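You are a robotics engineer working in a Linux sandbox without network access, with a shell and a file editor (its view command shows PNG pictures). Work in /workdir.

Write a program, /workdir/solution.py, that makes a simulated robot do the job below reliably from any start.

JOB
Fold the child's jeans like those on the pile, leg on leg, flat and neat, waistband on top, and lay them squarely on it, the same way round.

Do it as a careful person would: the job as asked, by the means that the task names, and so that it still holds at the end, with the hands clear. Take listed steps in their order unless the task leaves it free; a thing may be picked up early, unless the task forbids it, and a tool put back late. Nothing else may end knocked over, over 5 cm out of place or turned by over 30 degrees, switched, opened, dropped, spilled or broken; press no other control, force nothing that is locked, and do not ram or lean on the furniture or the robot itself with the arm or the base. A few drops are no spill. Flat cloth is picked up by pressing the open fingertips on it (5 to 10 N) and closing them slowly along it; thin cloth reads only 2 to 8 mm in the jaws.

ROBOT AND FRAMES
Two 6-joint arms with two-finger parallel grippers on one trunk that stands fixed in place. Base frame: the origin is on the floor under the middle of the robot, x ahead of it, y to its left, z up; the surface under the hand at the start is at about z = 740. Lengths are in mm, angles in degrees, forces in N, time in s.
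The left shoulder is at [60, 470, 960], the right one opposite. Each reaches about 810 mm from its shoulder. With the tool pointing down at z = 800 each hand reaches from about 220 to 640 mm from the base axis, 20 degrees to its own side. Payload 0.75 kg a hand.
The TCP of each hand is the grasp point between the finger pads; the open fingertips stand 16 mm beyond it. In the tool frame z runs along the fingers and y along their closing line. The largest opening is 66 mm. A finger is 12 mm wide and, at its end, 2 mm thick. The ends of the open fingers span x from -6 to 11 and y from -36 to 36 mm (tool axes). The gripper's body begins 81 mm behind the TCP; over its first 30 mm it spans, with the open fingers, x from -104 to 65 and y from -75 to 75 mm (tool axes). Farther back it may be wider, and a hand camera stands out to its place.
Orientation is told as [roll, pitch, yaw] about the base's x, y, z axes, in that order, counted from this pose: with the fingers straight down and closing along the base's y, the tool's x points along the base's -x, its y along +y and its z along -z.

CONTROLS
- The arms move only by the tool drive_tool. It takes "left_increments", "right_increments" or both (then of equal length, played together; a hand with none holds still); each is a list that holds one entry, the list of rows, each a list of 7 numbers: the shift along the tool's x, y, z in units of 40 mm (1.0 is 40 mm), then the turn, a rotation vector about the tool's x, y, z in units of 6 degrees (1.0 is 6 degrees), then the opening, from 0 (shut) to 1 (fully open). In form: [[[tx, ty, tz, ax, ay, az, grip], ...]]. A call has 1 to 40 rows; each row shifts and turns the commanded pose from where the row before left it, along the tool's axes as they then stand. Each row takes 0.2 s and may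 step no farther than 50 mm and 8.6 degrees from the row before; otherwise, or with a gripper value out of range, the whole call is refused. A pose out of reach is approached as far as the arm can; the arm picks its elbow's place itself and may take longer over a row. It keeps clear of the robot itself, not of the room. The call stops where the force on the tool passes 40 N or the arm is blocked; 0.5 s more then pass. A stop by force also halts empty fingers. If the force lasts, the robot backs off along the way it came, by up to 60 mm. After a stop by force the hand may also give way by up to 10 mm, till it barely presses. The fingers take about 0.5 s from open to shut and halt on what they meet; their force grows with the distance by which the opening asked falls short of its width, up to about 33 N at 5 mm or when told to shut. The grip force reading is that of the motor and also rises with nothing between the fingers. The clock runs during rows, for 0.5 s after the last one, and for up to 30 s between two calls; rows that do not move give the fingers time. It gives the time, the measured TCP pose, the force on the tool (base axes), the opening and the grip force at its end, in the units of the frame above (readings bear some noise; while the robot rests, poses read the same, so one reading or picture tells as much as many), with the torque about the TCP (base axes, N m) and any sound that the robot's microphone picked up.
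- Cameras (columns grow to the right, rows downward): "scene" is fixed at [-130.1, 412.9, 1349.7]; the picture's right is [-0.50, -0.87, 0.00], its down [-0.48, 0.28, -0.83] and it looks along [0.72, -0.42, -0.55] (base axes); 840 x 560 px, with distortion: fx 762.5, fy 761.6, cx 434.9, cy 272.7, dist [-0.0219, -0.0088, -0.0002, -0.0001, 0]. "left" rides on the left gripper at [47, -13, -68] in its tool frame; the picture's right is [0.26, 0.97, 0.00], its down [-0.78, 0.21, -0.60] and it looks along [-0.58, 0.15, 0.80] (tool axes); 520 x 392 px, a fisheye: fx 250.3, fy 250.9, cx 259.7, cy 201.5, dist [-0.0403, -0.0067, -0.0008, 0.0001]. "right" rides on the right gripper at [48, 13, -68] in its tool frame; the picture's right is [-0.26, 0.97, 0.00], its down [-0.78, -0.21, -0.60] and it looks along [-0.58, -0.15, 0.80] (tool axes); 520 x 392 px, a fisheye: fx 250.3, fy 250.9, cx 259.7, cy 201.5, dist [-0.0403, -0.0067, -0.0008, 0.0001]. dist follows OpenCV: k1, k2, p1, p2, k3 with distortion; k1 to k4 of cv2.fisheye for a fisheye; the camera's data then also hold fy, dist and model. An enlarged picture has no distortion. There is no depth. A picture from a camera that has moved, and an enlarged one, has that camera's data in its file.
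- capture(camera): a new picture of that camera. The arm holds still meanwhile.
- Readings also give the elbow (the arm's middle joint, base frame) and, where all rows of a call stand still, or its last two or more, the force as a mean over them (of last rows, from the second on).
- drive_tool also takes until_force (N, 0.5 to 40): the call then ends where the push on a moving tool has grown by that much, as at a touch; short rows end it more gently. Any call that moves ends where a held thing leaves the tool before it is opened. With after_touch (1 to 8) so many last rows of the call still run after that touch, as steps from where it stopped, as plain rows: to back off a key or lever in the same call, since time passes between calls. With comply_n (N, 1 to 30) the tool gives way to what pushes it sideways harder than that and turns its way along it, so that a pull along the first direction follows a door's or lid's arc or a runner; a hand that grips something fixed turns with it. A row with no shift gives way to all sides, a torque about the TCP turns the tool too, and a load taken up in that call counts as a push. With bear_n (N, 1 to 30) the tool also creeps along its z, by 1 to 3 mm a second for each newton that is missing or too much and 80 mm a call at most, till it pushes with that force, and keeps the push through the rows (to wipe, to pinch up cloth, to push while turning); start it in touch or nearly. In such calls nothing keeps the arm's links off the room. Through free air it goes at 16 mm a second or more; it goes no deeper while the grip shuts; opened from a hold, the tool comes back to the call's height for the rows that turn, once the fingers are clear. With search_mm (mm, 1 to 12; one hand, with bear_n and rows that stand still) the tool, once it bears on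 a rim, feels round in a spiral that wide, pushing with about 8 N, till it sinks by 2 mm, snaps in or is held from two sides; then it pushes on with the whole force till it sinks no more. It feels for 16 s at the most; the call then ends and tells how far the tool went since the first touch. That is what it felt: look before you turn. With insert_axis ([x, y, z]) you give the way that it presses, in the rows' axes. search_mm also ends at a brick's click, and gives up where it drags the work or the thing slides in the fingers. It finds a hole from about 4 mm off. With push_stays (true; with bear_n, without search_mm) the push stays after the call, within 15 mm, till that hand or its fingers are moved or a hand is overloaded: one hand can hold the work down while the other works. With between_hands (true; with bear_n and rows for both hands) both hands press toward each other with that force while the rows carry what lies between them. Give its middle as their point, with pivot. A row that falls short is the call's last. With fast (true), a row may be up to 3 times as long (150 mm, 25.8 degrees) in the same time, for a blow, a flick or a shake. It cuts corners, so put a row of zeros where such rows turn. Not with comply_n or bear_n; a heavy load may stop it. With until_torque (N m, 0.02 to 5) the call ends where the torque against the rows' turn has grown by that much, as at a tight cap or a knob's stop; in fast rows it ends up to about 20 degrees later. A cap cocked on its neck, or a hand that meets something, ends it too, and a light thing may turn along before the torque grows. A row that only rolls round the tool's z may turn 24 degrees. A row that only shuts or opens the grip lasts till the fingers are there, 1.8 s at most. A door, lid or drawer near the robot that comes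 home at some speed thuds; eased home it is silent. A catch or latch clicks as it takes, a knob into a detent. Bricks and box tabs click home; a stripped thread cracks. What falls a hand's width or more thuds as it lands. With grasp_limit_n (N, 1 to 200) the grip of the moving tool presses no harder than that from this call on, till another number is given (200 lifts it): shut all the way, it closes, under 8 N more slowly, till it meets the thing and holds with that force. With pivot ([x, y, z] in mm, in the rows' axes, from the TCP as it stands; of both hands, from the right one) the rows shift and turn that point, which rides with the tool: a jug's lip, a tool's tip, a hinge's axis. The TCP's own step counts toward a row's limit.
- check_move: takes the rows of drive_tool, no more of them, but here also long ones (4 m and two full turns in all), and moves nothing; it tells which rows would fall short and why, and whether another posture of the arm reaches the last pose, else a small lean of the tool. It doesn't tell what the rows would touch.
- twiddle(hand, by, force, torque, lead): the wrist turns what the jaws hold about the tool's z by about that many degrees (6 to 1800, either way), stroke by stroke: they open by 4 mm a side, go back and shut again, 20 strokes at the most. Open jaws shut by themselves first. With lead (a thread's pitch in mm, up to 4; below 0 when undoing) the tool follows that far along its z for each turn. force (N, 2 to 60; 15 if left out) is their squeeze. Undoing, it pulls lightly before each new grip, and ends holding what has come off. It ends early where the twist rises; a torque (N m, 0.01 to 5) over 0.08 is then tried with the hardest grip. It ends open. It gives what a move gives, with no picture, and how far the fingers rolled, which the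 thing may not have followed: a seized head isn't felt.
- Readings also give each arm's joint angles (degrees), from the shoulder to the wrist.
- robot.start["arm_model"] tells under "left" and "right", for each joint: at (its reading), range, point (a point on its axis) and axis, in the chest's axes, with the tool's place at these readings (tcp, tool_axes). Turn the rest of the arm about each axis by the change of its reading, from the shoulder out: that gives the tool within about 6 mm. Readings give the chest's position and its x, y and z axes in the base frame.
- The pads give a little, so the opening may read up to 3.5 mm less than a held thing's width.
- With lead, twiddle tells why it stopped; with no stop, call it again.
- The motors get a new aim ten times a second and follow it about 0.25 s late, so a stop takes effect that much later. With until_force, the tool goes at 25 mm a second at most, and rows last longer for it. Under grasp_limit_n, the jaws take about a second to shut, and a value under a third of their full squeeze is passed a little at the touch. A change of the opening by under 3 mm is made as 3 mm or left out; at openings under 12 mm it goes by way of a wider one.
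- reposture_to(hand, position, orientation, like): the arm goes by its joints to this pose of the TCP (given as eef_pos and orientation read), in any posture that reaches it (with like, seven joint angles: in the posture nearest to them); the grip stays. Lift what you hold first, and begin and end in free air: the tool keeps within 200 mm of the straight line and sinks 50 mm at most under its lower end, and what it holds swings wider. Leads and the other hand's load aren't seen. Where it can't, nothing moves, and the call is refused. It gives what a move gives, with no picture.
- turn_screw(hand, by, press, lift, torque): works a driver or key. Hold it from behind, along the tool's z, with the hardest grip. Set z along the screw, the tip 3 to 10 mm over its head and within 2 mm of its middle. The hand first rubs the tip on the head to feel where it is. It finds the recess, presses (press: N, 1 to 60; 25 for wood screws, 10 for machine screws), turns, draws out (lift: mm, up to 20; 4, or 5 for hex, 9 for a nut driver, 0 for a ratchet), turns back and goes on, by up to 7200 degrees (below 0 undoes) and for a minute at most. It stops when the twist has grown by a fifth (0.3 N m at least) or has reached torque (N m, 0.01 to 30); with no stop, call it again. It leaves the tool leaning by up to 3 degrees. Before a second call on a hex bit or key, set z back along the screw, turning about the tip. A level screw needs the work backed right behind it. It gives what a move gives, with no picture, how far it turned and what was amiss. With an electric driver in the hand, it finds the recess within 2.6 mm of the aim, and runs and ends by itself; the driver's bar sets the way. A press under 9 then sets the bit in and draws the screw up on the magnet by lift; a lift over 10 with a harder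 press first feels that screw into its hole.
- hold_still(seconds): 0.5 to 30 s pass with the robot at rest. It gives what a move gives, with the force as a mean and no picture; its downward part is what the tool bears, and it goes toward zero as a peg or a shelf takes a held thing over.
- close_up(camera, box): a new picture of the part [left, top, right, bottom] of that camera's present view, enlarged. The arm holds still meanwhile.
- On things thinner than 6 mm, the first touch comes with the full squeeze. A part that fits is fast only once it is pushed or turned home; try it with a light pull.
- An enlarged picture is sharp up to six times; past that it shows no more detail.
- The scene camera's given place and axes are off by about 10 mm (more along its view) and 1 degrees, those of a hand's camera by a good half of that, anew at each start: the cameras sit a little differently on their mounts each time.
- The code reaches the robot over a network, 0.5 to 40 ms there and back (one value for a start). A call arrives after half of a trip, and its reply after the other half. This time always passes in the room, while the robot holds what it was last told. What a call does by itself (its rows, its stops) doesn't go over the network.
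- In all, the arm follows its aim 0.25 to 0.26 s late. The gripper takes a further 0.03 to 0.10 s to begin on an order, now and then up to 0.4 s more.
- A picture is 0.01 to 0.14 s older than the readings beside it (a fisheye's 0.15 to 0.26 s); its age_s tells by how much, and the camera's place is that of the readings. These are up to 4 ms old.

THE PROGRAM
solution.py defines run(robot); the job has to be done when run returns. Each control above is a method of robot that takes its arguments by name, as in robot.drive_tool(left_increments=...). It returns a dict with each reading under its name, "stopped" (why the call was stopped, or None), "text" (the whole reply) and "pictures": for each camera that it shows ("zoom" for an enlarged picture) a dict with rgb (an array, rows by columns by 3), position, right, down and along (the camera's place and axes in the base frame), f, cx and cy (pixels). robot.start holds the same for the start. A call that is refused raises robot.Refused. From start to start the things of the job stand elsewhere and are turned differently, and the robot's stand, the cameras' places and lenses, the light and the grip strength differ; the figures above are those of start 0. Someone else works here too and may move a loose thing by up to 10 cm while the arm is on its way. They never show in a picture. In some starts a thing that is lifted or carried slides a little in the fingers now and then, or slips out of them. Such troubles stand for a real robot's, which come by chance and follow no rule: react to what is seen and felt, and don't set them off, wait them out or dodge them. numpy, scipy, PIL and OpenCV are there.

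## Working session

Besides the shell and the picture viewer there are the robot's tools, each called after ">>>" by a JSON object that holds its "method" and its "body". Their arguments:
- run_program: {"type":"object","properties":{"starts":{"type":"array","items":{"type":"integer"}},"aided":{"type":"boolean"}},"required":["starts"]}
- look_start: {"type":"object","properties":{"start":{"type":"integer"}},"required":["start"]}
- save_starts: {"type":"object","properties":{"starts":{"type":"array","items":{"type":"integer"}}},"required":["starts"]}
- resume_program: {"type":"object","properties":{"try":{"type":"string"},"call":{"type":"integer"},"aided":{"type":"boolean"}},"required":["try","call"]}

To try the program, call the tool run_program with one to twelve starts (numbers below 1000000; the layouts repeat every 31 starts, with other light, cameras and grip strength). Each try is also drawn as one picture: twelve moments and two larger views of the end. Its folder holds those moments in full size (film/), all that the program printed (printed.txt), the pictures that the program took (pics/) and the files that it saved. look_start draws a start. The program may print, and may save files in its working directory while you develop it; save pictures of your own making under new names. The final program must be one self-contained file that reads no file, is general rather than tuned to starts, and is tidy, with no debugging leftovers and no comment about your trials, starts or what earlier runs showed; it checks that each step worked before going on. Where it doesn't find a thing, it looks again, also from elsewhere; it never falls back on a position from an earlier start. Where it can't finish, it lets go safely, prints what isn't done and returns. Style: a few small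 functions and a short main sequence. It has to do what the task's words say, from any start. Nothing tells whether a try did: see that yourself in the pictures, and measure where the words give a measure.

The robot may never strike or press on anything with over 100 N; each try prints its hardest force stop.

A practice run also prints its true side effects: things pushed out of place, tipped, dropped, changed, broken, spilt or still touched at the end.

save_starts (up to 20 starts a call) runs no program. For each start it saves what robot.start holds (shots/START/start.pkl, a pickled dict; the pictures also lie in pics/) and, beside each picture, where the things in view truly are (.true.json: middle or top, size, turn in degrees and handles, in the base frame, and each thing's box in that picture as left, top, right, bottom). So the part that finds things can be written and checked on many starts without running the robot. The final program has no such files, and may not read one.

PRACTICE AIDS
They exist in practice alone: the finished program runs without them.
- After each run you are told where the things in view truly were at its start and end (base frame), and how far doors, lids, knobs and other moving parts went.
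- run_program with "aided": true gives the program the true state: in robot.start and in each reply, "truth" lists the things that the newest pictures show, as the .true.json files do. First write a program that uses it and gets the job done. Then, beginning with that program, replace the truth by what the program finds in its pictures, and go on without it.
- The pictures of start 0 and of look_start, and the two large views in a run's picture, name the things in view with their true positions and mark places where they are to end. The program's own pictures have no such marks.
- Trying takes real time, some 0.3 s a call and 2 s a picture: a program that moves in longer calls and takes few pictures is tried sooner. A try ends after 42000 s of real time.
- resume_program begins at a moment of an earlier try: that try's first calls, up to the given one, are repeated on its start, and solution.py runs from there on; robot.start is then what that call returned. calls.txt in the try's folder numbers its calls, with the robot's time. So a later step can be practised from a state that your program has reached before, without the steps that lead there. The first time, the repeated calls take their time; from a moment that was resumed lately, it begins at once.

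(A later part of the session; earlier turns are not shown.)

View /workdir/view/a.png

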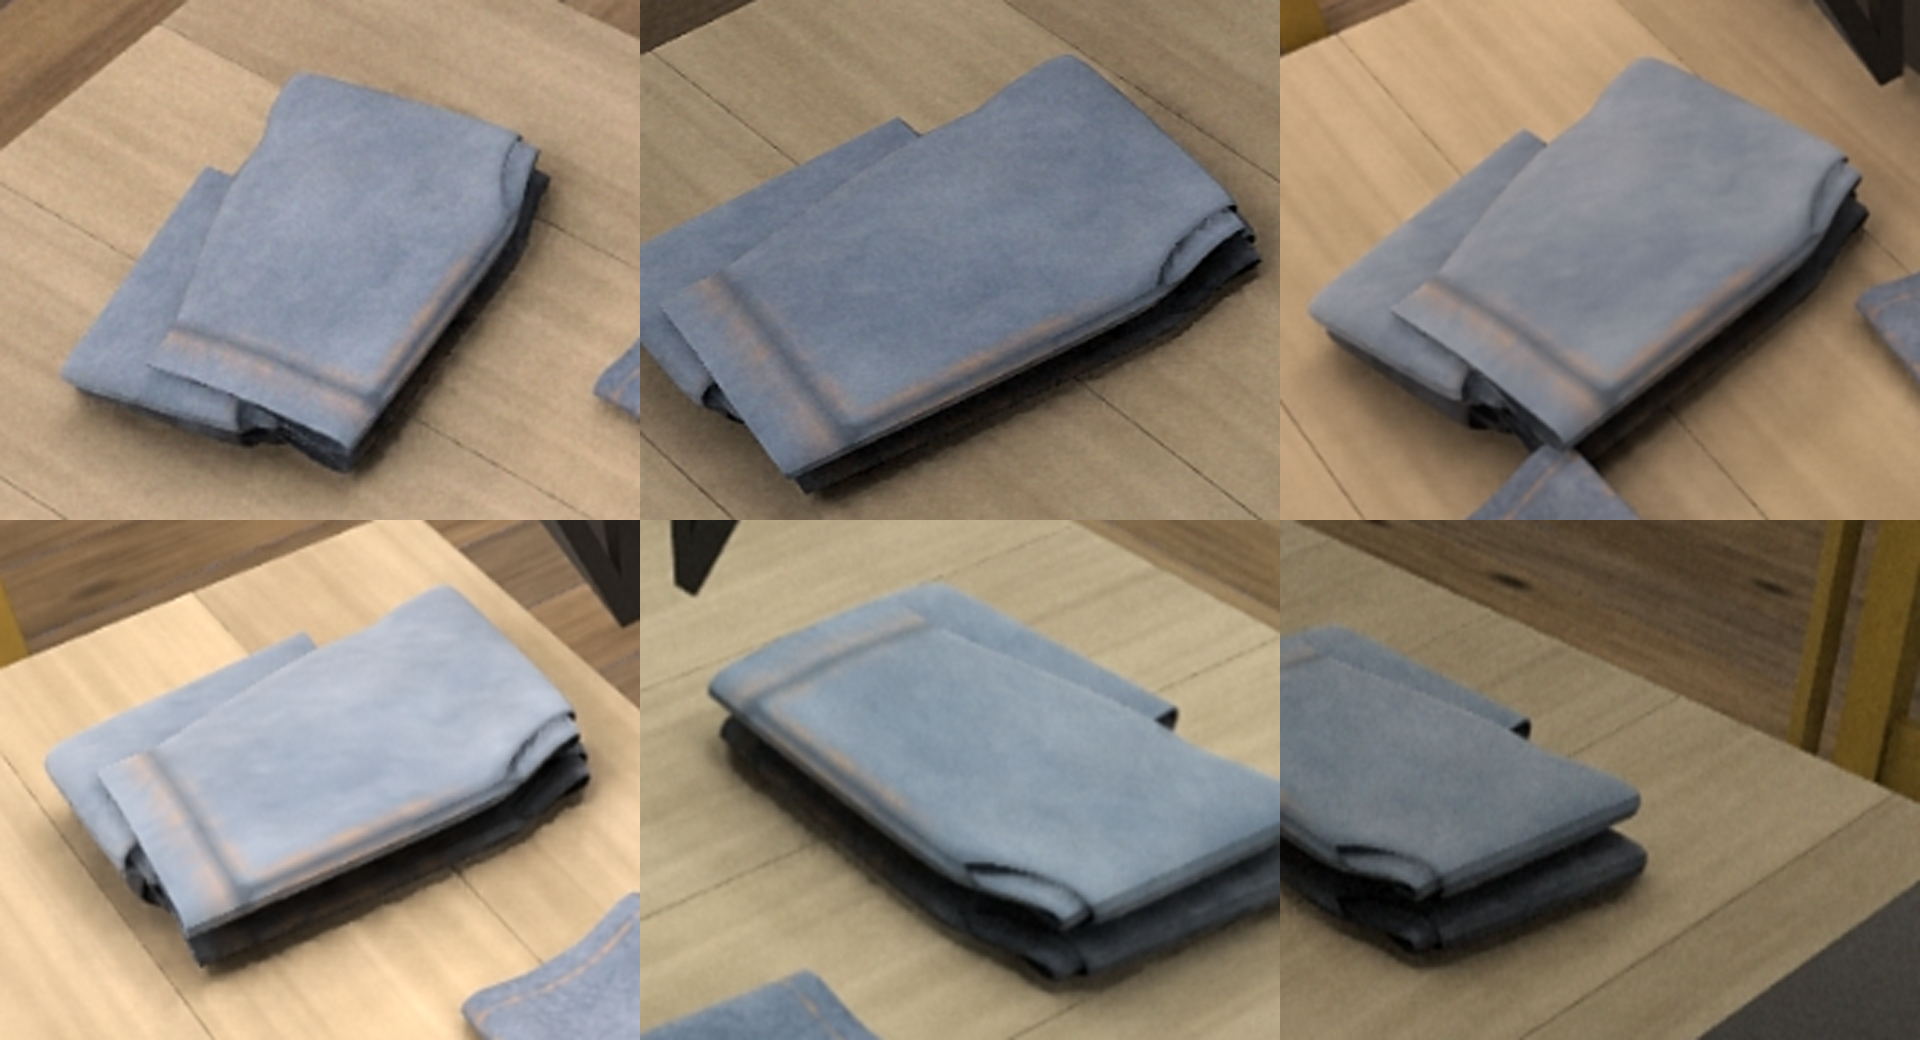

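```bash
cd /workdir; mkdir -p dev; cat > dev/lib0.py <<'E'
import numpy as np, cv2, pickle, time
from scipy.spatial.transform import Rotation as Rot
DOWN = np.diag([-1., 1., -1.])
def rpy(r,p,y): return Rot.from_euler('xyz',[r,p,y],degrees=True).as_matrix()@DOWN
def pose(rep,h): return np.array(rep[h+'_eef_pos'],float), rpy(*rep[h+'_orientation'])
def rows_to(p0,R0,p1,R1,g,n=None,step=40,ang=8):
    rv=Rot.from_matrix(R0.T@R1).as_rotvec(degrees=True)
    if n is None: n=int(max(1,np.ceil(np.linalg.norm(p1-p0)/step),np.ceil(np.linalg.norm(rv)/ang)))
    rows=[];R=R0
    for i in range(n):
        rows.append([*(R.T@(p1-p0)/n/40),*(rv/n/6),g]); R=R@Rot.from_rotvec(rv/n,degrees=True).as_matrix()
    return [[float(v) for v in r] for r in rows]
E
cat > dev/e1.py <<'E'
def run(robot):
    rep=robot.start; log=[]
    def show(tag,rep,h='right'):
        print(tag,rep['t'],rep[h+'_eef_pos'],rep[h+'_orientation'],rep[h+'_wrist_force'],rep[h+'_joint angles'],rep['stopped'],list(rep.get('pictures',{})))
    p,R=pose(rep,'right')
    t0=time.time()
    for k in range(3):
        rep=robot.drive_tool(right_increments=[[[0,0,0,0,0,0,1]]]); show('zero',rep)
    print(rep['text'])
    for tgt,o in (((400,-385,1050),(0,25,0)),((420,-385,960),(0,36,0)),((250,-385,900),(0,0,0)),((424,-180,850),(0,0,-90)),((424,-600,850),(0,0,90)),((424,-385,950),(0,0,0))):
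        p1,R1=np.array(tgt,float),rpy(*o)
        rows=rows_to(p,R,p1,R1,1)
        print(robot.check_move(right_increments=[rows])['text'])
        rep=robot.drive_tool(right_increments=[rows]); p,R=p1,R1
        show(str((tgt,o)),rep)
        c=robot.capture(camera='right'); show('cap',c) if 'right_eef_pos' in c else print(c.keys())
        log.append(c)
        z=robot.close_up(camera='right',box=[130,20,390,216])
        print({k:(v if k!='rgb' else v.shape) for k,v in z['pictures']['zoom'].items()})
    print(time.time()-t0)
    pickle.dump(log,open('log.pkl','wb'))
E
cat dev/lib0.py dev/e1.py > solution.py
```

```text
(no output)
```

>>> {"method": "run_program", "body": {"starts": [0], "aided": true}}

```text
start 0: the program ran to its end; ended at 19 s after 27 calls; force stops 0; side effects: none; picture: runs/004_start0/film.png
truly, at the start (base frame, mm): small jeans middle [449.0, 107.0, 744.0], its own corners (two of the hem, then the upper outer ends) [[270.0, -217.0, 749.0], [645.0, -207.0, 749.0], [568.0, 435.0, 748.0], [317.0, 428.0, 751.0]], the middle of its top edge [440.0, 432.0, 742.0], 100% lying open; folded jeans middle [424.0, -385.0, 779.0], turned -90.0 degrees; folded jeans middle [421.0, -388.0, 753.0], turned -93.0 degrees
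truly, at the end (base frame, mm): small jeans middle [449.0, 107.0, 744.0], its own corners (two of the hem, then the upper outer ends) [[270.0, -217.0, 749.0], [645.0, -207.0, 749.0], [568.0, 435.0, 748.0], [317.0, 428.0, 751.0]], the middle of its top edge [440.0, 432.0, 742.0], 100% lying open; folded jeans middle [424.0, -385.0, 779.0], turned -90.0 degrees; folded jeans middle [421.0, -388.0, 753.0], turned -93.0 degrees; soap bar middle [762.0, -510.0, 754.0], turned -88.0 degrees
f': 334.0, 'cx': 259.0, 'cy': 430.2, 'age_s': 0.247, 'rgb': (520, 520, 3)}
every row is in reach
((420, -385, 960), (0, 36, 0)) 5.9 [415.6, -384.8, 962.3] [1.0, 36.0, 0.5] [-6.2, -0.6, -1.0] [9.9, 27.2, 0.0, 77.4, 7.0, 110.8, 10.1] None []
dict_keys(['stopped', 'text', 'taken', 'truth', 'pictures'])
{'position': array([ 417.4, -373.1, 1045. ]), 'right': array([ 0.2086,  0.9682, -0.1382]), 'down': array([ 0.978 , -0.2074,  0.023 ]), 'along': array([-0.0064, -0.1401, -0.9901]), 'f': 334.0, 'cx': 259.0, 'cy': 430.2, 'age_s': 0.238, 'rgb': (520, 520, 3)}
every row is in reach
((250, -385, 900), (0, 0, 0)) 7.5 [252.1, -383.7, 901.8] [1.0, 0.7, -0.1] [3.9, 1.0, 0.8] [23.1, -19.0, 0.0, 141.6, 1.4, 57.7, 22.4] None []
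dict_keys(['stopped', 'text', 'taken', 'truth', 'pictures'])
{'position': array([ 204.4, -372.4,  970.6]), 'right': array([0.2564, 0.9665, 0.014 ]), 'down': array([ 0.7803, -0.2157,  0.587 ]), 'along': array([ 0.5703, -0.1396, -0.8095]), 'f': 334.0, 'cx': 259.0, 'cy': 430.2, 'age_s': 0.251, 'rgb': (520, 520, 3)}
every row is in reach
((424, -180, 850), (0, 0, -90)) 10.6 [422.3, -182.1, 853.7] [0.2, 0.6, -90.0] [-5.7, -4.5, -0.6] [38.3, 28.7, 0.0, 89.4, 0.4, 61.4, 128.0] None []
dict_keys(['stopped', 'text', 'taken', 'truth', 'pictures'])
{'position': array([ 434.8, -134.7,  922.4]), 'right': array([ 0.9664, -0.2571,  0.0013]), 'down': array([-0.2085, -0.7804,  0.5895]), 'along': array([-0.1506, -0.57  , -0.8078]), 'f': 334.0, 'cx': 259.0, 'cy': 430.2, 'age_s': 0.227, 'rgb': (520, 520, 3)}
every row is in reach
((424, -600, 850), (0, 0, 90)) 15.8 [422.9, -594.3, 846.0] [-0.2, -1.3, 89.8] [-4.2, 1.7, 0.5] [-19.6, 17.4, 0.0, 110.2, 1.6, 52.6, -110.4] None []
dict_keys(['stopped', 'text', 'taken', 'truth', 'pictures'])
{'position': array([ 409.6, -643.6,  913. ]), 'right': array([-0.9658,  0.259 ,  0.0014]), 'down': array([0.2053, 0.7621, 0.6141]), 'along': array([ 0.158 ,  0.5934, -0.7892]), 'f': 334.0, 'cx': 259.0, 'cy': 430.2, 'age_s': 0.232, 'rgb': (520, 520, 3)}
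every row is in reach
((424, -385, 950), (0, 0, 0)) 18.9 [422.2, -387.1, 939.3] [0.7, 1.6, 0.1] [-0.1, -0.2, -3.5] [12.3, 7.4, 0.0, 104.3, 1.1, 69.7, 11.8] None []
dict_keys(['stopped', 'text', 'taken', 'truth', 'pictures'])
{'position': array([ 376.5, -375. , 1009.3]), 'right': array([0.2555, 0.9668, 0.0041]), 'down': array([ 0.7915, -0.2117,  0.5734]), 'along': array([ 0.5552, -0.1432, -0.8193]), 'f': 334.0, 'cx': 259.0, 'cy': 430.2, 'age_s': 0.232, 'rgb': (520, 520, 3)}
48.53621578216553
```

```bash
cd /workdir; ls runs/004_start0 runs/004_start0/*/; head -c 2500 runs/004_start0/printed.txt; cat runs/004_start0/calls.txt | cut -c1-150 | head; cd runs/004_start0/pics; python3 -c "
import cv2,glob,numpy as np
a=[cv2.imread(f) for f in sorted(glob.glob('*right.png')) if not f.startswith('000')]
cv2.imwrite('/workdir/view/a.png',np.vstack([np.hstack(a[:3]),np.hstack(a[3:6])]))"
```

```text
runs/004_start0:
calls.txt
film
film.png
log.pkl
pics
printed.txt
solution.py

runs/004_start0/film/:
00_0s.png
01_0s.png
02_6s.png
03_6s.png
04_6s.png
05_6s.png
06_16s.png
07_16s.png
08_16s.png
09_16s.png
10_19s.png
11_19s.png

runs/004_start0/pics/:
000_left.json
000_left.png
000_right.json
000_right.png
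000_scene.json
000_scene.png
006_right.json
006_right.png
007_zoom.json
007_zoom.png
011_right.json
011_right.png
012_zoom.json
012_zoom.png
015_right.json
015_right.png
016_zoom.json
016_zoom.png
019_right.json
019_right.png
020_zoom.json
020_zoom.png
024_right.json
024_right.png
025_zoom.json
025_zoom.png
028_right.json
028_right.png
029_zoom.json
029_zoom.png
zero 0.8 [351.2, -41.9, 993.5] [-0.7, 0.5, 0.1] [-1.7, -2.2, -1.6] [55.8, 35.3, 0.0, 50.4, 0.0, 95.3, 55.7] None []
zero 1.5 [351.2, -41.8, 993.5] [-0.7, 0.5, 0.1] [-1.7, -1.4, -0.7] [55.8, 35.3, 0.0, 50.4, 0.0, 95.3, 55.7] None []
zero 2.2 [351.2, -41.8, 993.5] [-0.7, 0.5, 0.1] [-1.4, -1.4, -0.6] [55.8, 35.3, 0.0, 50.4, 0.0, 95.3, 55.7] None []
t: 2.2
left_eef_pos: [340.5, 350.3, 1010.9]
left_orientation: [0.2, 0.5, -0.1]
left_wrist_force: [0.0, -0.9, -0.2]
left_mean force: [0.38, -0.5, 0.18]
left_moment: [0.01, -0.03, 0.01]
left_width: 65.9
left_gripper_force: 0.1
left_joint angles: [23.1, -8.9, 0.0, 109.4, 0.0, 80.1, 22.9]
left_elbow: [70.9, 464.9, 1266.0]
right_eef_pos: [351.2, -41.8, 993.5]
right_orientation: [-0.7, 0.5, 0.1]
right_wrist_force: [-1.4, -1.4, -0.6]
right_mean force: [-1.22, -1.85, -0.4]
right_moment: [0.0, -0.07, 0.02]
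right_width: 65.9
right_gripper_force: 0.1
right_joint angles: [55.8, 35.3, 0.0, 50.4, 0.0, 95.3, 55.7]
right_elbow: [185.0, -287.0, 1171.0]
right joints allow a turn about the tool's z of: [120.0, -230.0]
chest position: [0.0, -0.0, 960.1]
chest axes: [[1.0, 0.0, 0.0], [0.0, 1.0, 0.0], [0.0, 0.0, 1.0]]
every row is in reach
((400, -385, 1050), (0, 25, 0)) 4.6 [398.0, -384.7, 1043.3] [1.2, 25.6, 0.4] [-2.8, -1.3, -3.5] [10.9, 14.5, 0.0, 77.9, 6.2, 112.6, 11.9] None []
dict_keys(['stopped', 'text', 'taken', 'truth', 'pictures'])
{'position': array([ 384.7, -374.1, 1125.9]), 'right': array([ 0.2334,  0.9679, -0.0933]), 'down': array([ 0.9569, -0.2116,  0.1988]), 'along': array([ 0.1727, -0.1357, -0.9755]), 'f': 334.0, 'cx': 259.0, 'cy': 430.2, 'age_s': 0.247, 'rgb': (520, 520, 3)}
every row is in reach
((420, -385, 960), (0, 36, 0)) 5.9 [415.6, -384.8, 962.3] [1.0, 36.0, 0.5] [-6.2, -0.6, -1.0] [9.9, 27.2, 0.0, 77.4, 7.0, 110.8, 10.1] None []
dict_keys(['stopped', 'text', 'taken', 'truth', 'pictures'])
{'position': array([ 417.4, -373.1, 1045. ]), 'right': array([ 0.2086,  0.9682, -0.1382]), 'down': array([ 0.978 , -0.2074,  0.023 ]), 'along': array([-0.0064, -0.1401, -0.9901]), 'f': 334.0, 'cx': 259.0, 'cy': 430.2, 'age_s': 0.238, 'rgb': (520, 520, 3)}
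every row is in reach
((250, -385, 900), (0, 0, 0)) 7.5 [252.1, -383.7, 901.8] [1.0, 0.7, -0.1] [3.9, 1.0, 0.8] [23.1, -19.0, 0.0, 141.6, 1.4, 57.7, 22.4] None []
dict_keys(['stopped', 'text', 'taken', 'truth', 'pictures'])
{'position': array([ 204.4, -372.4,  970.6]), 'right': array([0.2564, 0.9665, 0.014 ]), 'down': array([ 0.7803, -0.2157,  0.587 ]), 'along': array([ 0.571 0.8 s drive_tool
2 1.5 s drive_tool
3 2.2 s drive_tool
4 2.3 s check_move
5 4.6 s drive_tool
6 4.6 s capture
7 4.7 s close_up
8 4.7 s check_move
9 5.9 s drive_tool
10 5.9 s capture
```

View /workdir/view/a.png

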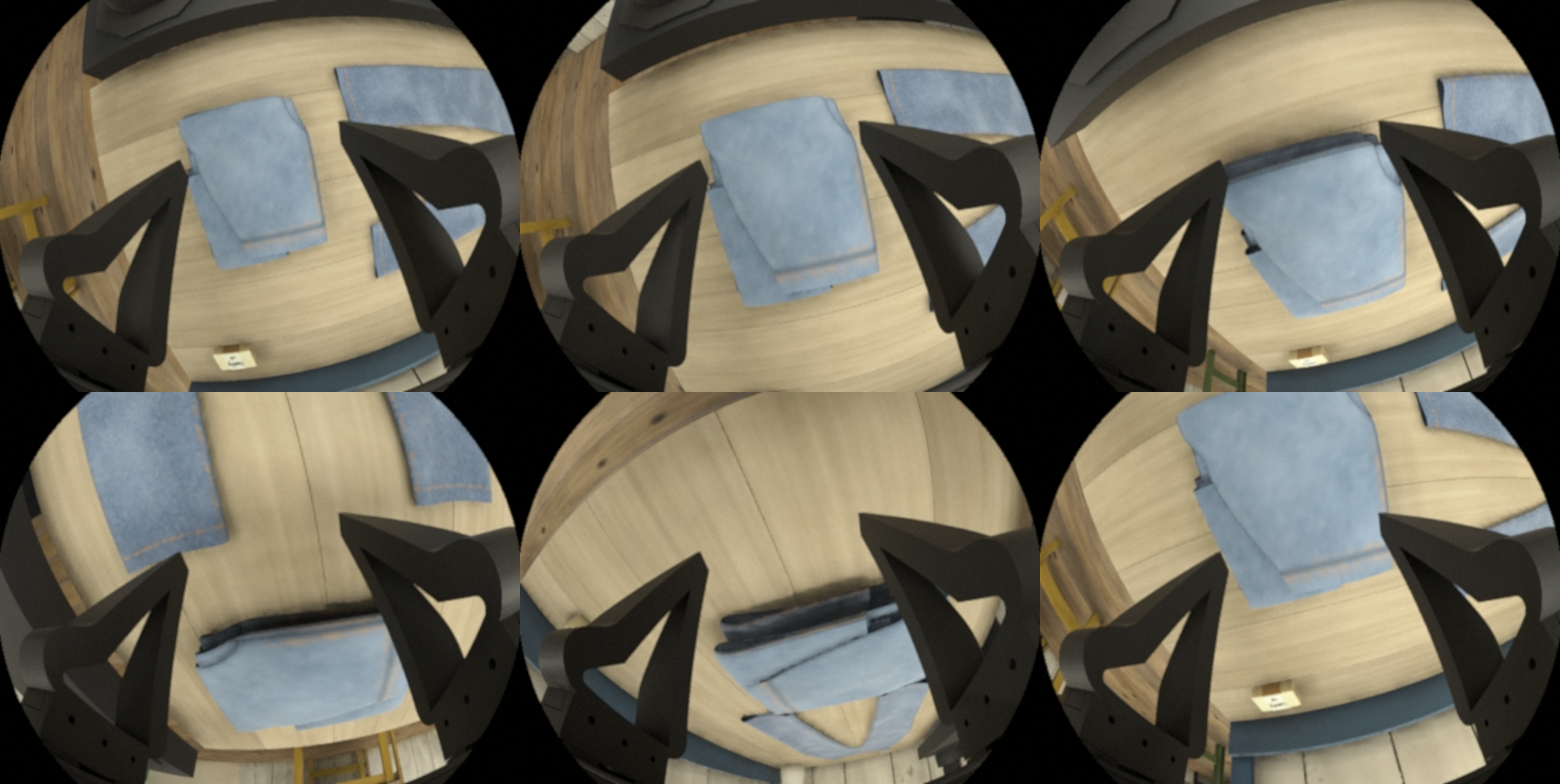

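View /workdir/runs/004_start0/film.png

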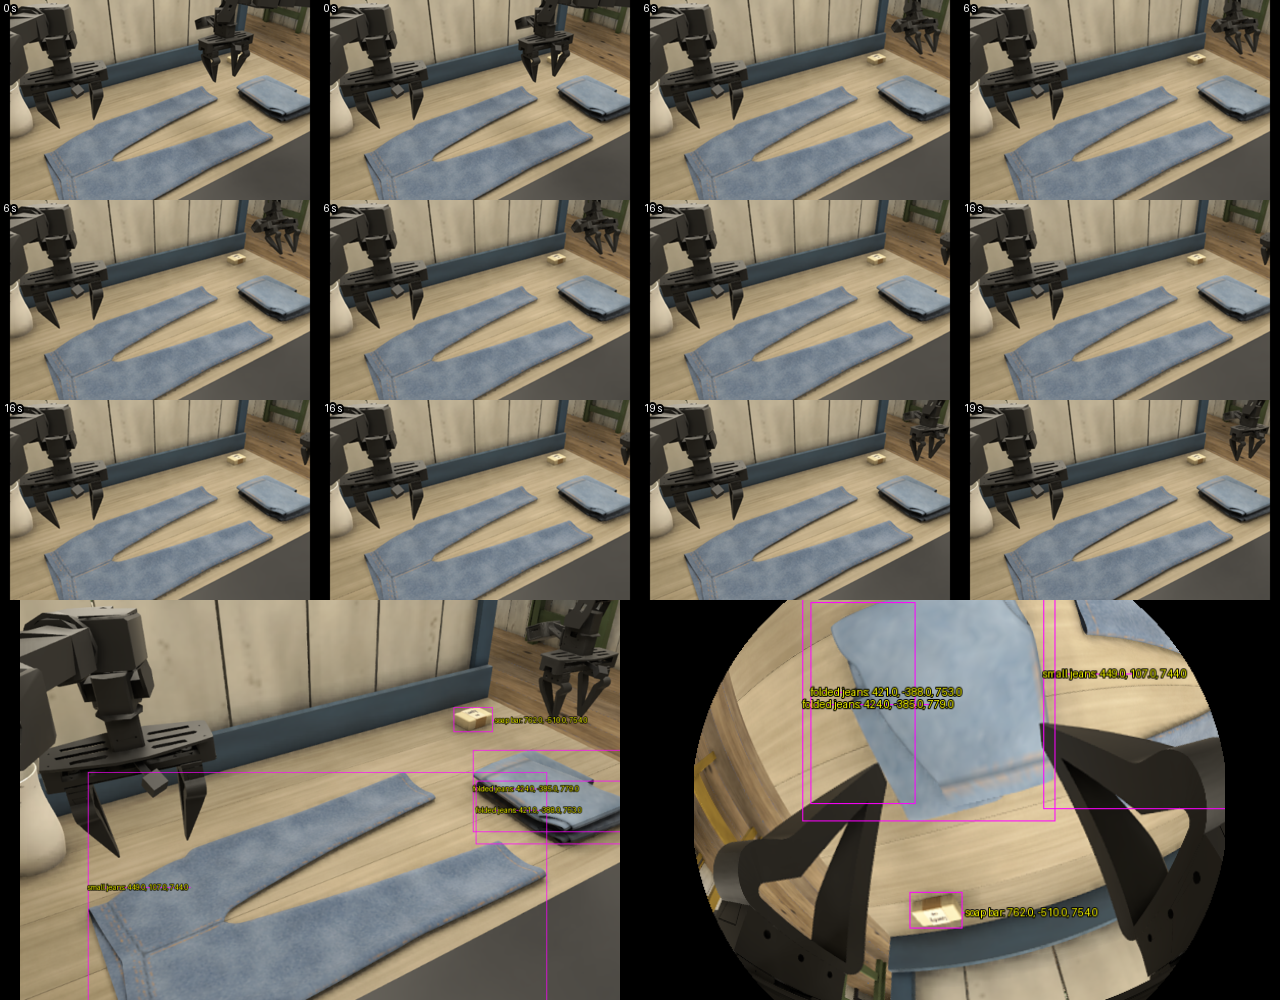

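```bash
cd /workdir; cat > dev/vis.py <<'E'
import numpy as np, cv2, json, pickle
def project(pic,P):
    d=np.asarray(P,float)-np.asarray(pic['position'])
    x,y,z=d@np.asarray(pic['right']),d@np.asarray(pic['down']),d@np.asarray(pic['along'])
    k=pic.get('dist'); fy=pic.get('fy',pic['f'])
    if pic.get('model')=='fisheye':
        r=np.hypot(x,y)+1e-9; t=np.arctan2(r,z); t2=t*t
        s=t*(1+t2*(k[0]+t2*(k[1]+t2*(k[2]+t2*k[3]))))/r
        a,b=x*s,y*s; ok=t<1.2
    else:
        ok=z>1; z=np.maximum(z,1); a,b=x/z,y/z
        if k is not None:
            r2=a*a+b*b; s=1+r2*(k[0]+r2*(k[1]+r2*k[4])); ok&=r2<1
            a,b=a*s+2*k[2]*a*b+k[3]*(r2+2*a*a),b*s+k[2]*(r2+2*b*b)+2*k[3]*a*b
    return np.stack([np.where(ok,pic['cx']+pic['f']*a,-1e4),np.where(ok,pic['cy']+fy*b,-1e4)],-1)
def ortho(pic,z,x0=150,x1=850,y0=-650,y1=650,res=1.0):
    # up = +x, left = +y
    xs=np.arange(x1,x0,-res); ys=np.arange(y1,y0,-res)
    X,Y=np.meshgrid(xs,ys,indexing='ij')
    uv=project(pic,np.stack([X,Y,np.full_like(X,z)],-1)).astype(np.float32)
    return cv2.remap(pic['rgb'],uv[...,0],uv[...,1],cv2.INTER_CUBIC)
def loadpic(path):
    p=json.load(open(path.replace('.png','.json'))); p['rgb']=cv2.imread(path)[...,::-1].copy()
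    for k in('position','right','down','along'): p[k]=np.array(p[k])
    return p
def grid(im,x0,x1,y0,y1,res=1.0,step=50):
    im=im.copy()
    for x in range(int(np.ceil(x0/step))*step,int(x1),step):
        r=int((x1-x)/res); cv2.line(im,(0,r),(8,r),(255,255,0),1); cv2.putText(im,str(x),(10,r+4),0,0.4,(255,255,0),1)
        for y in range(int(np.ceil(y0/step))*step,int(y1),step): cv2.circle(im,(int((y1-y)/res),r),1,(255,0,0),-1)
    for y in range(int(np.ceil(y0/step))*step,int(y1),step):
        c=int((y1-y)/res); cv2.putText(im,str(y),(c-14,12),0,0.4,(255,255,0),1)
    return im
def save(name,im): cv2.imwrite('/workdir/view/'+name,im[...,::-1])
E
cat > /tmp/a.py <<'E'
import sys; sys.path.insert(0,'/workdir/dev')
from vis import *
o=[]
for f in ('006_right','011_right','015_right','028_right'):
    p=loadpic(f'/workdir/runs/004_start0/pics/{f}.png')
    B=(250,600,-530,-240); res=0.6
    im=grid(ortho(p,790,*B,res),*B,res)
    cv2.rectangle(im,(int((B[3]-(-385+93))/res),int((B[1]-(424+120.5))/res)),(int((B[3]-(-385-93))/res),int((B[1]-(424-120.5))/res)),(255,0,255),1)
    o.append(im)
save('a.png',np.hstack(o))
s=pickle.load(open('/workdir/shots/0/start.pkl','rb'))
T=json.load(open('/workdir/shots/0/pics/000_scene.true.json'))['things'][0]
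o=[]
for c in('scene','left','right'):
    B=(200,720,-300,520);res=1.3
    im=grid(ortho(s['pictures'][c],746,*B,res),*B,res)
    for q in T['own_corners']: cv2.circle(im,(int((B[3]-q[1])/res),int((B[1]-q[0])/res)),3,(255,0,255),-1)
    o.append(im)
save('b.png',np.hstack(o))
E
python3 /tmp/a.py
```

```text
(no output)
```

View /workdir/view/a.png

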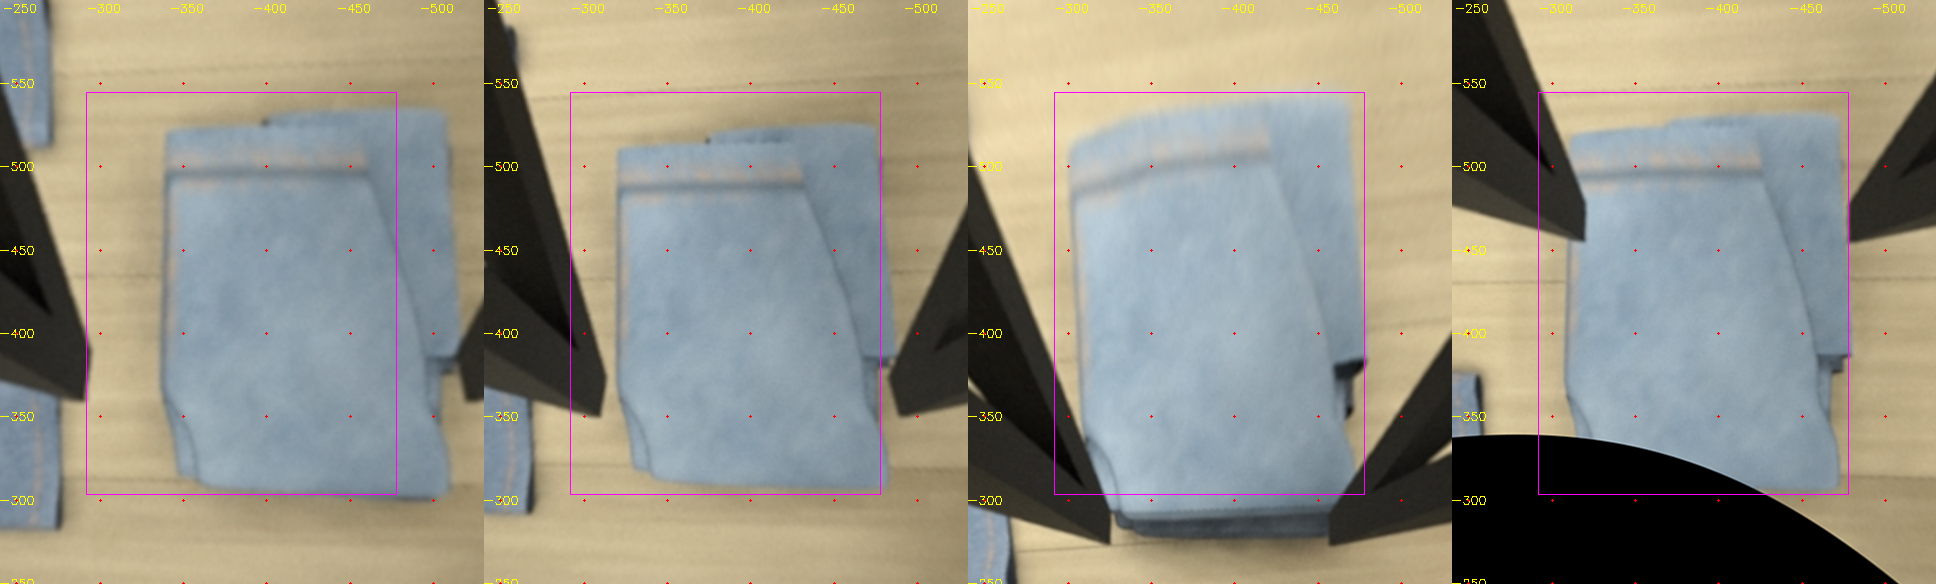

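View /workdir/view/b.png

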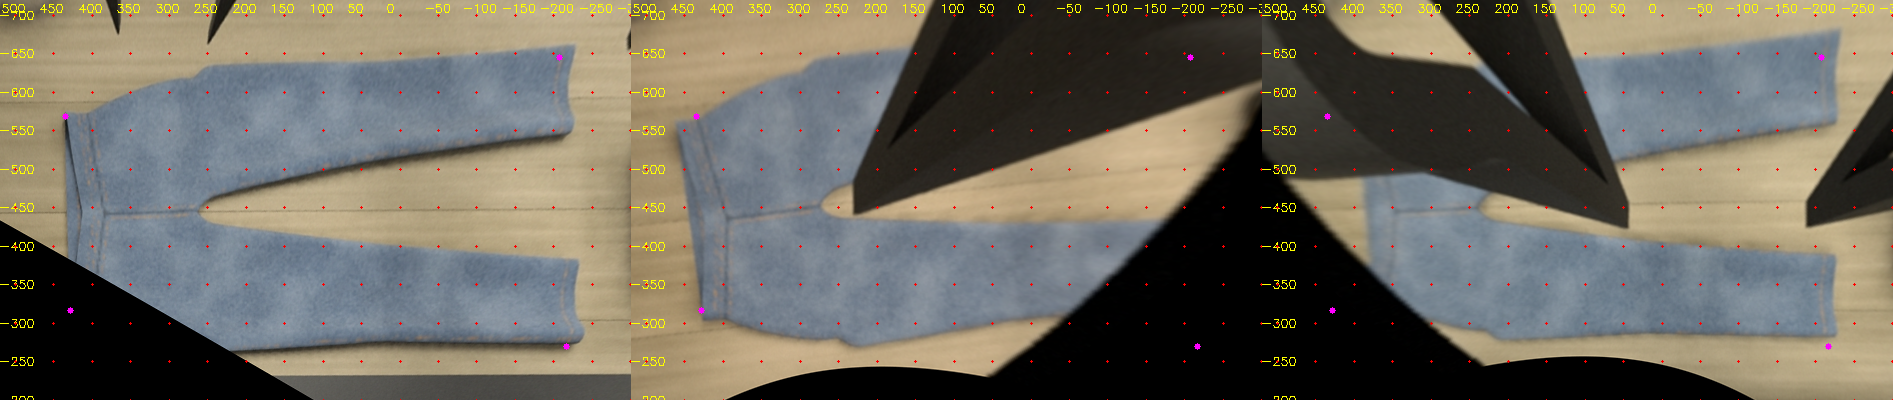

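```bash
cd /workdir; cat > dev/lib1.py <<'E'
import numpy as np, cv2, pickle, time
from scipy.spatial.transform import Rotation as Rot, Slerp
DOWN = np.diag([-1., 1., -1.])
def rpy(r,p,y): return Rot.from_euler('xyz',[r,p,y],degrees=True).as_matrix()@DOWN
def rot(axis,a): return Rot.from_rotvec(np.array(axis,float)/np.linalg.norm(axis)*a,degrees=True).as_matrix()
def V(*a): return np.array(a,float)
class Arms:
    def __init__(s,robot):
        s.robot=robot; s.rep=robot.start; s.cmd={}; s.grip={}
        for h in('left','right'):
            s.sync(h); s.grip[h]=1.0 if s.rep[h+'_width']>40 else 0.0
    def pose(s,h): return np.array(s.rep[h+'_eef_pos'],float), rpy(*s.rep[h+'_orientation'])
    def sync(s,h): s.cmd[h]=s.pose(h)
    def show(s,tag,hs):
        r=s.rep
        for h in hs: print(f"{tag:10s} t={r['t']:.1f} {h} p={r[h+'_eef_pos']} cmd={s.cmd[h][0].round(1).tolist()} o={r[h+'_orientation']} F={r[h+'_wrist_force']} w={r[h+'_width']} g={r[h+'_gripper_force']} {r['stopped'] or ''}",flush=True)
    def play(s,paths,tag='',**kw):
        "paths: hand -> list of (p,R,g), one per row"
        n=len(next(iter(paths.values())))
        for a in range(0,n,40):
            args={}
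            for h,path in paths.items():
                rows=[]
                for p,R,g in path[a:a+40]:
                    p0,R0=s.cmd[h]
                    rows.append([float(v) for v in(*(R0.T@(p-p0)/40),*(Rot.from_matrix(R0.T@R).as_rotvec(degrees=True)/6),g)])
                    s.cmd[h]=(p,R); s.grip[h]=g
                args[h+'_increments']=[rows]
            s.rep=s.robot.drive_tool(**args,**kw)
            if s.rep['stopped']: break
        s.show(tag,paths)
        return s.rep
    def go(s,tag='',step=40,ang=8,n=None,kw={},**goals):
        "goals: hand=(p,R,g) or list of such; None keeps"
        goals={h:(g if isinstance(g,list) else [g]) for h,g in goals.items()}
        cur={h:(*s.cmd[h],s.grip[h]) for h in goals}; paths={h:[] for h in goals}
        for k in range(len(next(iter(goals.values())))):
            nxt={h:tuple(c if v is None else v for c,v in zip(cur[h],tuple(goals[h][k])+(None,)*3)) for h in goals}
            m=n or int(max(max(1,np.ceil(np.linalg.norm(nxt[h][0]-cur[h][0])/step),np.ceil(np.degrees(Rot.from_matrix(cur[h][1].T@nxt[h][1]).magnitude())/ang)) for h in goals))
            for h in goals:
                (p0,R0,g0),(p1,R1,g1)=cur[h],nxt[h]; rv=Rot.from_matrix(R0.T@R1).as_rotvec()
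                for i in range(1,m+1): paths[h].append((p0+(p1-p0)*i/m,R0@Rot.from_rotvec(rv*i/m).as_matrix(),g0+(g1-g0)*i/m))
            cur=nxt
        return s.play(paths,tag,**kw)
    def snap(s,cam,box=None):
        r=s.robot.close_up(camera=cam,box=box) if box else s.robot.capture(camera=cam)
        if 'truth' in r:
            th=r['truth']['things'] if isinstance(r['truth'],dict) else r['truth']
            for t in th:
                if t['name']=='small jeans': print('   truth',{k:v for k,v in t.items() if k not in('name','box')})
        return next(iter(r['pictures'].values()))
E
cat > dev/e2.py <<'E'
def run(robot):
    A=Arms(robot)
    A.go('pre',right=(V(400,-150,850),rpy(0,0,0)))
    for i in range(3):
        A.go('up',right=(V(400,-150,870),)); A.go('dn',right=(V(400,-150,850),))
    for i in range(4): A.go('tiny',right=(V(403+3*i,-150,850),))
    # pinch at the far leg's hem, closing along y
    A.go('over',right=(V(585,-165,800),rpy(0,-10,0)))
    A.snap('right')
    A.go('low',right=(V(585,-165,772),))
    r=A.go('bear',n=6,right=(None,),kw=dict(bear_n=7)); print(r['text'])
    A.snap('right'); A.snap('scene',[440,170,680,330])
    r=A.go('close',n=12,right=(None,None,0.0),kw=dict(bear_n=7)); print(r['text'])
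    A.snap('right'); A.snap('scene',[440,170,680,330])
    A.go('lift',step=15,right=(V(585,-165,830),))
    A.snap('right'); A.snap('scene',[440,130,680,290])
    A.go('lift',step=20,right=(V(570,-120,930),))
    A.snap('right'); A.snap('scene')
    A.go('down',step=20,right=(V(585,-165,770),))
    A.go('open',n=4,right=(None,None,1.0))
    A.go('up',right=(V(560,-165,900),))
    A.snap('right'); A.snap('scene')
E
cat dev/lib1.py dev/e2.py > solution.py; cat > dev/sheet.py <<'E'
import sys,glob,cv2,numpy as np,os
# sheet.py run [pattern] [cols] [width] [from] [to]
run=sys.argv[1]; d=sorted(glob.glob(f'/workdir/runs/{run}*'))[-1]
pat=sys.argv[2] if len(sys.argv)>2 else '*'; cols=int(sys.argv[3]) if len(sys.argv)>3 else 4; W=int(sys.argv[4]) if len(sys.argv)>4 else 480
fs=sorted(sum([glob.glob(f'{d}/pics/*{p}.png') for p in pat.split(',')],[])); fs=[f for f in fs if not os.path.basename(f).startswith('000')]
if len(sys.argv)>5: fs=fs[int(sys.argv[5]):int(sys.argv[6]) if len(sys.argv)>6 else None]
H=W*3//4; ims=[]
for f in fs:
    im=cv2.imread(f); s=min(W/im.shape[1],H/im.shape[0]); im=cv2.resize(im,None,fx=s,fy=s,interpolation=cv2.INTER_AREA)
    c=np.zeros((H,W,3),np.uint8); c[:im.shape[0],:im.shape[1]]=im[:H,:W]; cv2.putText(c,os.path.basename(f)[:-4],(4,16),0,0.5,(0,255,255),1); ims.append(c)
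while len(ims)%cols: ims.append(ims[0]*0)
cv2.imwrite('/workdir/view/a.png',np.vstack([np.hstack(ims[r:r+cols]) for r in range(0,len(ims),cols)])); print(d,len(fs))
E
```

```text
(no output)
```

>>> {"method": "run_program", "body": {"starts": [0], "aided": true}}

```text
start 0: the program ran to its end; ended at 27 s after 31 calls; force stops 0; side effects: none; picture: runs/005_start0/film.png
truly, at the start (base frame, mm): small jeans middle [449.0, 107.0, 744.0], its own corners (two of the hem, then the upper outer ends) [[270.0, -217.0, 749.0], [645.0, -207.0, 749.0], [568.0, 435.0, 748.0], [317.0, 428.0, 751.0]], the middle of its top edge [440.0, 432.0, 742.0], 100% lying open; folded jeans middle [424.0, -385.0, 779.0], turned -90.0 degrees; folded jeans middle [421.0, -388.0, 753.0], turned -93.0 degrees
truly, at the end (base frame, mm): small jeans middle [451.0, 89.0, 744.0], its own corners (two of the hem, then the upper outer ends) [[269.0, -217.0, 749.0], [624.0, -242.0, 754.0], [585.0, 401.0, 746.0], [342.0, 416.0, 751.0]], the middle of its top edge [463.0, 407.0, 742.0], 100% lying open; folded jeans middle [424.0, -385.0, 779.0], turned -90.0 degrees; folded jeans middle [421.0, -388.0, 753.0], turned -93.0 degrees; soap bar middle [762.0, -510.0, 754.0], turned -88.0 degrees
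 4.5, -2.7] w=2.2 g=33.4 
   truth {'centre': [449.0, 105.0, 744.0], 'corners': [[631.0, -211.0, 747.0], [572.0, 431.0, 746.0], [319.0, 427.0, 751.0], [269.0, -217.0, 749.0]], 'top_z': 773.0, 'own_corners': [[269.0, -217.0, 749.0], [629.0, -211.0, 755.0], [572.0, 431.0, 746.0], [319.0, 427.0, 751.0]], 'lies_open': 1.0, 'neck': [443.0, 430.0, 742.0]}
   truth {'centre': [449.0, 105.0, 744.0], 'corners': [[631.0, -211.0, 747.0], [572.0, 431.0, 746.0], [319.0, 427.0, 751.0], [269.0, -217.0, 749.0]], 'top_z': 773.0, 'own_corners': [[269.0, -217.0, 749.0], [629.0, -211.0, 755.0], [572.0, 431.0, 746.0], [319.0, 427.0, 751.0]], 'lies_open': 1.0, 'neck': [443.0, 430.0, 742.0]}
lift       t=21.7 right p=[576.9, -123.5, 899.5] cmd=[570.0, -120.0, 930.0] o=[1.3, -10.5, -0.3] F=[-1.7, -1.0, 0.5] w=2.2 g=33.2 
   truth {'centre': [448.0, 109.0, 758.0], 'corners': [[597.0, -194.0, 845.0], [572.0, 430.0, 746.0], [320.0, 427.0, 751.0], [269.0, -217.0, 749.0]], 'top_z': 894.0, 'own_corners': [[269.0, -217.0, 749.0], [596.0, -180.0, 874.0], [572.0, 430.0, 746.0], [320.0, 427.0, 751.0]], 'lies_open': 0.97, 'neck': [444.0, 429.0, 742.0]}
   truth {'centre': [448.0, 109.0, 758.0], 'corners': [[598.0, -194.0, 845.0], [572.0, 430.0, 746.0], [320.0, 427.0, 751.0], [269.0, -217.0, 749.0]], 'top_z': 893.0, 'own_corners': [[269.0, -217.0, 749.0], [596.0, -180.0, 874.0], [572.0, 430.0, 746.0], [320.0, 427.0, 751.0]], 'lies_open': 0.97, 'neck': [444.0, 429.0, 742.0]}
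down       t=24.1 right p=[595.3, -156.3, 759.4] cmd=[585.0, -165.0, 770.0] o=[2.1, -11.7, -0.3] F=[0.1, 1.1, 14.2] w=2.2 g=33.2 
open       t=25.7 right p=[595.9, -150.5, 762.3] cmd=[585.0, -165.0, 770.0] o=[3.1, -12.5, 0.0] F=[7.4, 9.1, 17.3] w=65.1 g=0.0 
up         t=27.0 right p=[564.0, -170.7, 844.6] cmd=[560.0, -165.0, 900.0] o=[0.0, -8.8, 0.0] F=[6.7, 4.6, -1.3] w=65.9 g=0.1 
   truth {'centre': [451.0, 89.0, 744.0], 'corners': [[626.0, -242.0, 746.0], [585.0, 401.0, 746.0], [342.0, 416.0, 751.0], [269.0, -217.0, 749.0]], 'top_z': 760.0, 'own_corners': [[269.0, -217.0, 749.0], [624.0, -242.0, 754.0], [585.0, 401.0, 746.0], [342.0, 416.0, 751.0]], 'lies_open': 1.0, 'neck': [463.0, 407.0, 742.0]}
   truth {'centre': [451.0, 89.0, 744.0], 'corners': [[626.0, -242.0, 746.0], [585.0, 401.0, 746.0], [342.0, 416.0, 751.0], [269.0, -217.0, 749.0]], 'top_z': 760.0, 'own_corners': [[269.0, -217.0, 749.0], [624.0, -242.0, 754.0], [585.0, 401.0, 746.0], [342.0, 416.0, 751.0]], 'lies_open': 1.0, 'neck': [463.0, 407.0, 742.0]}
```

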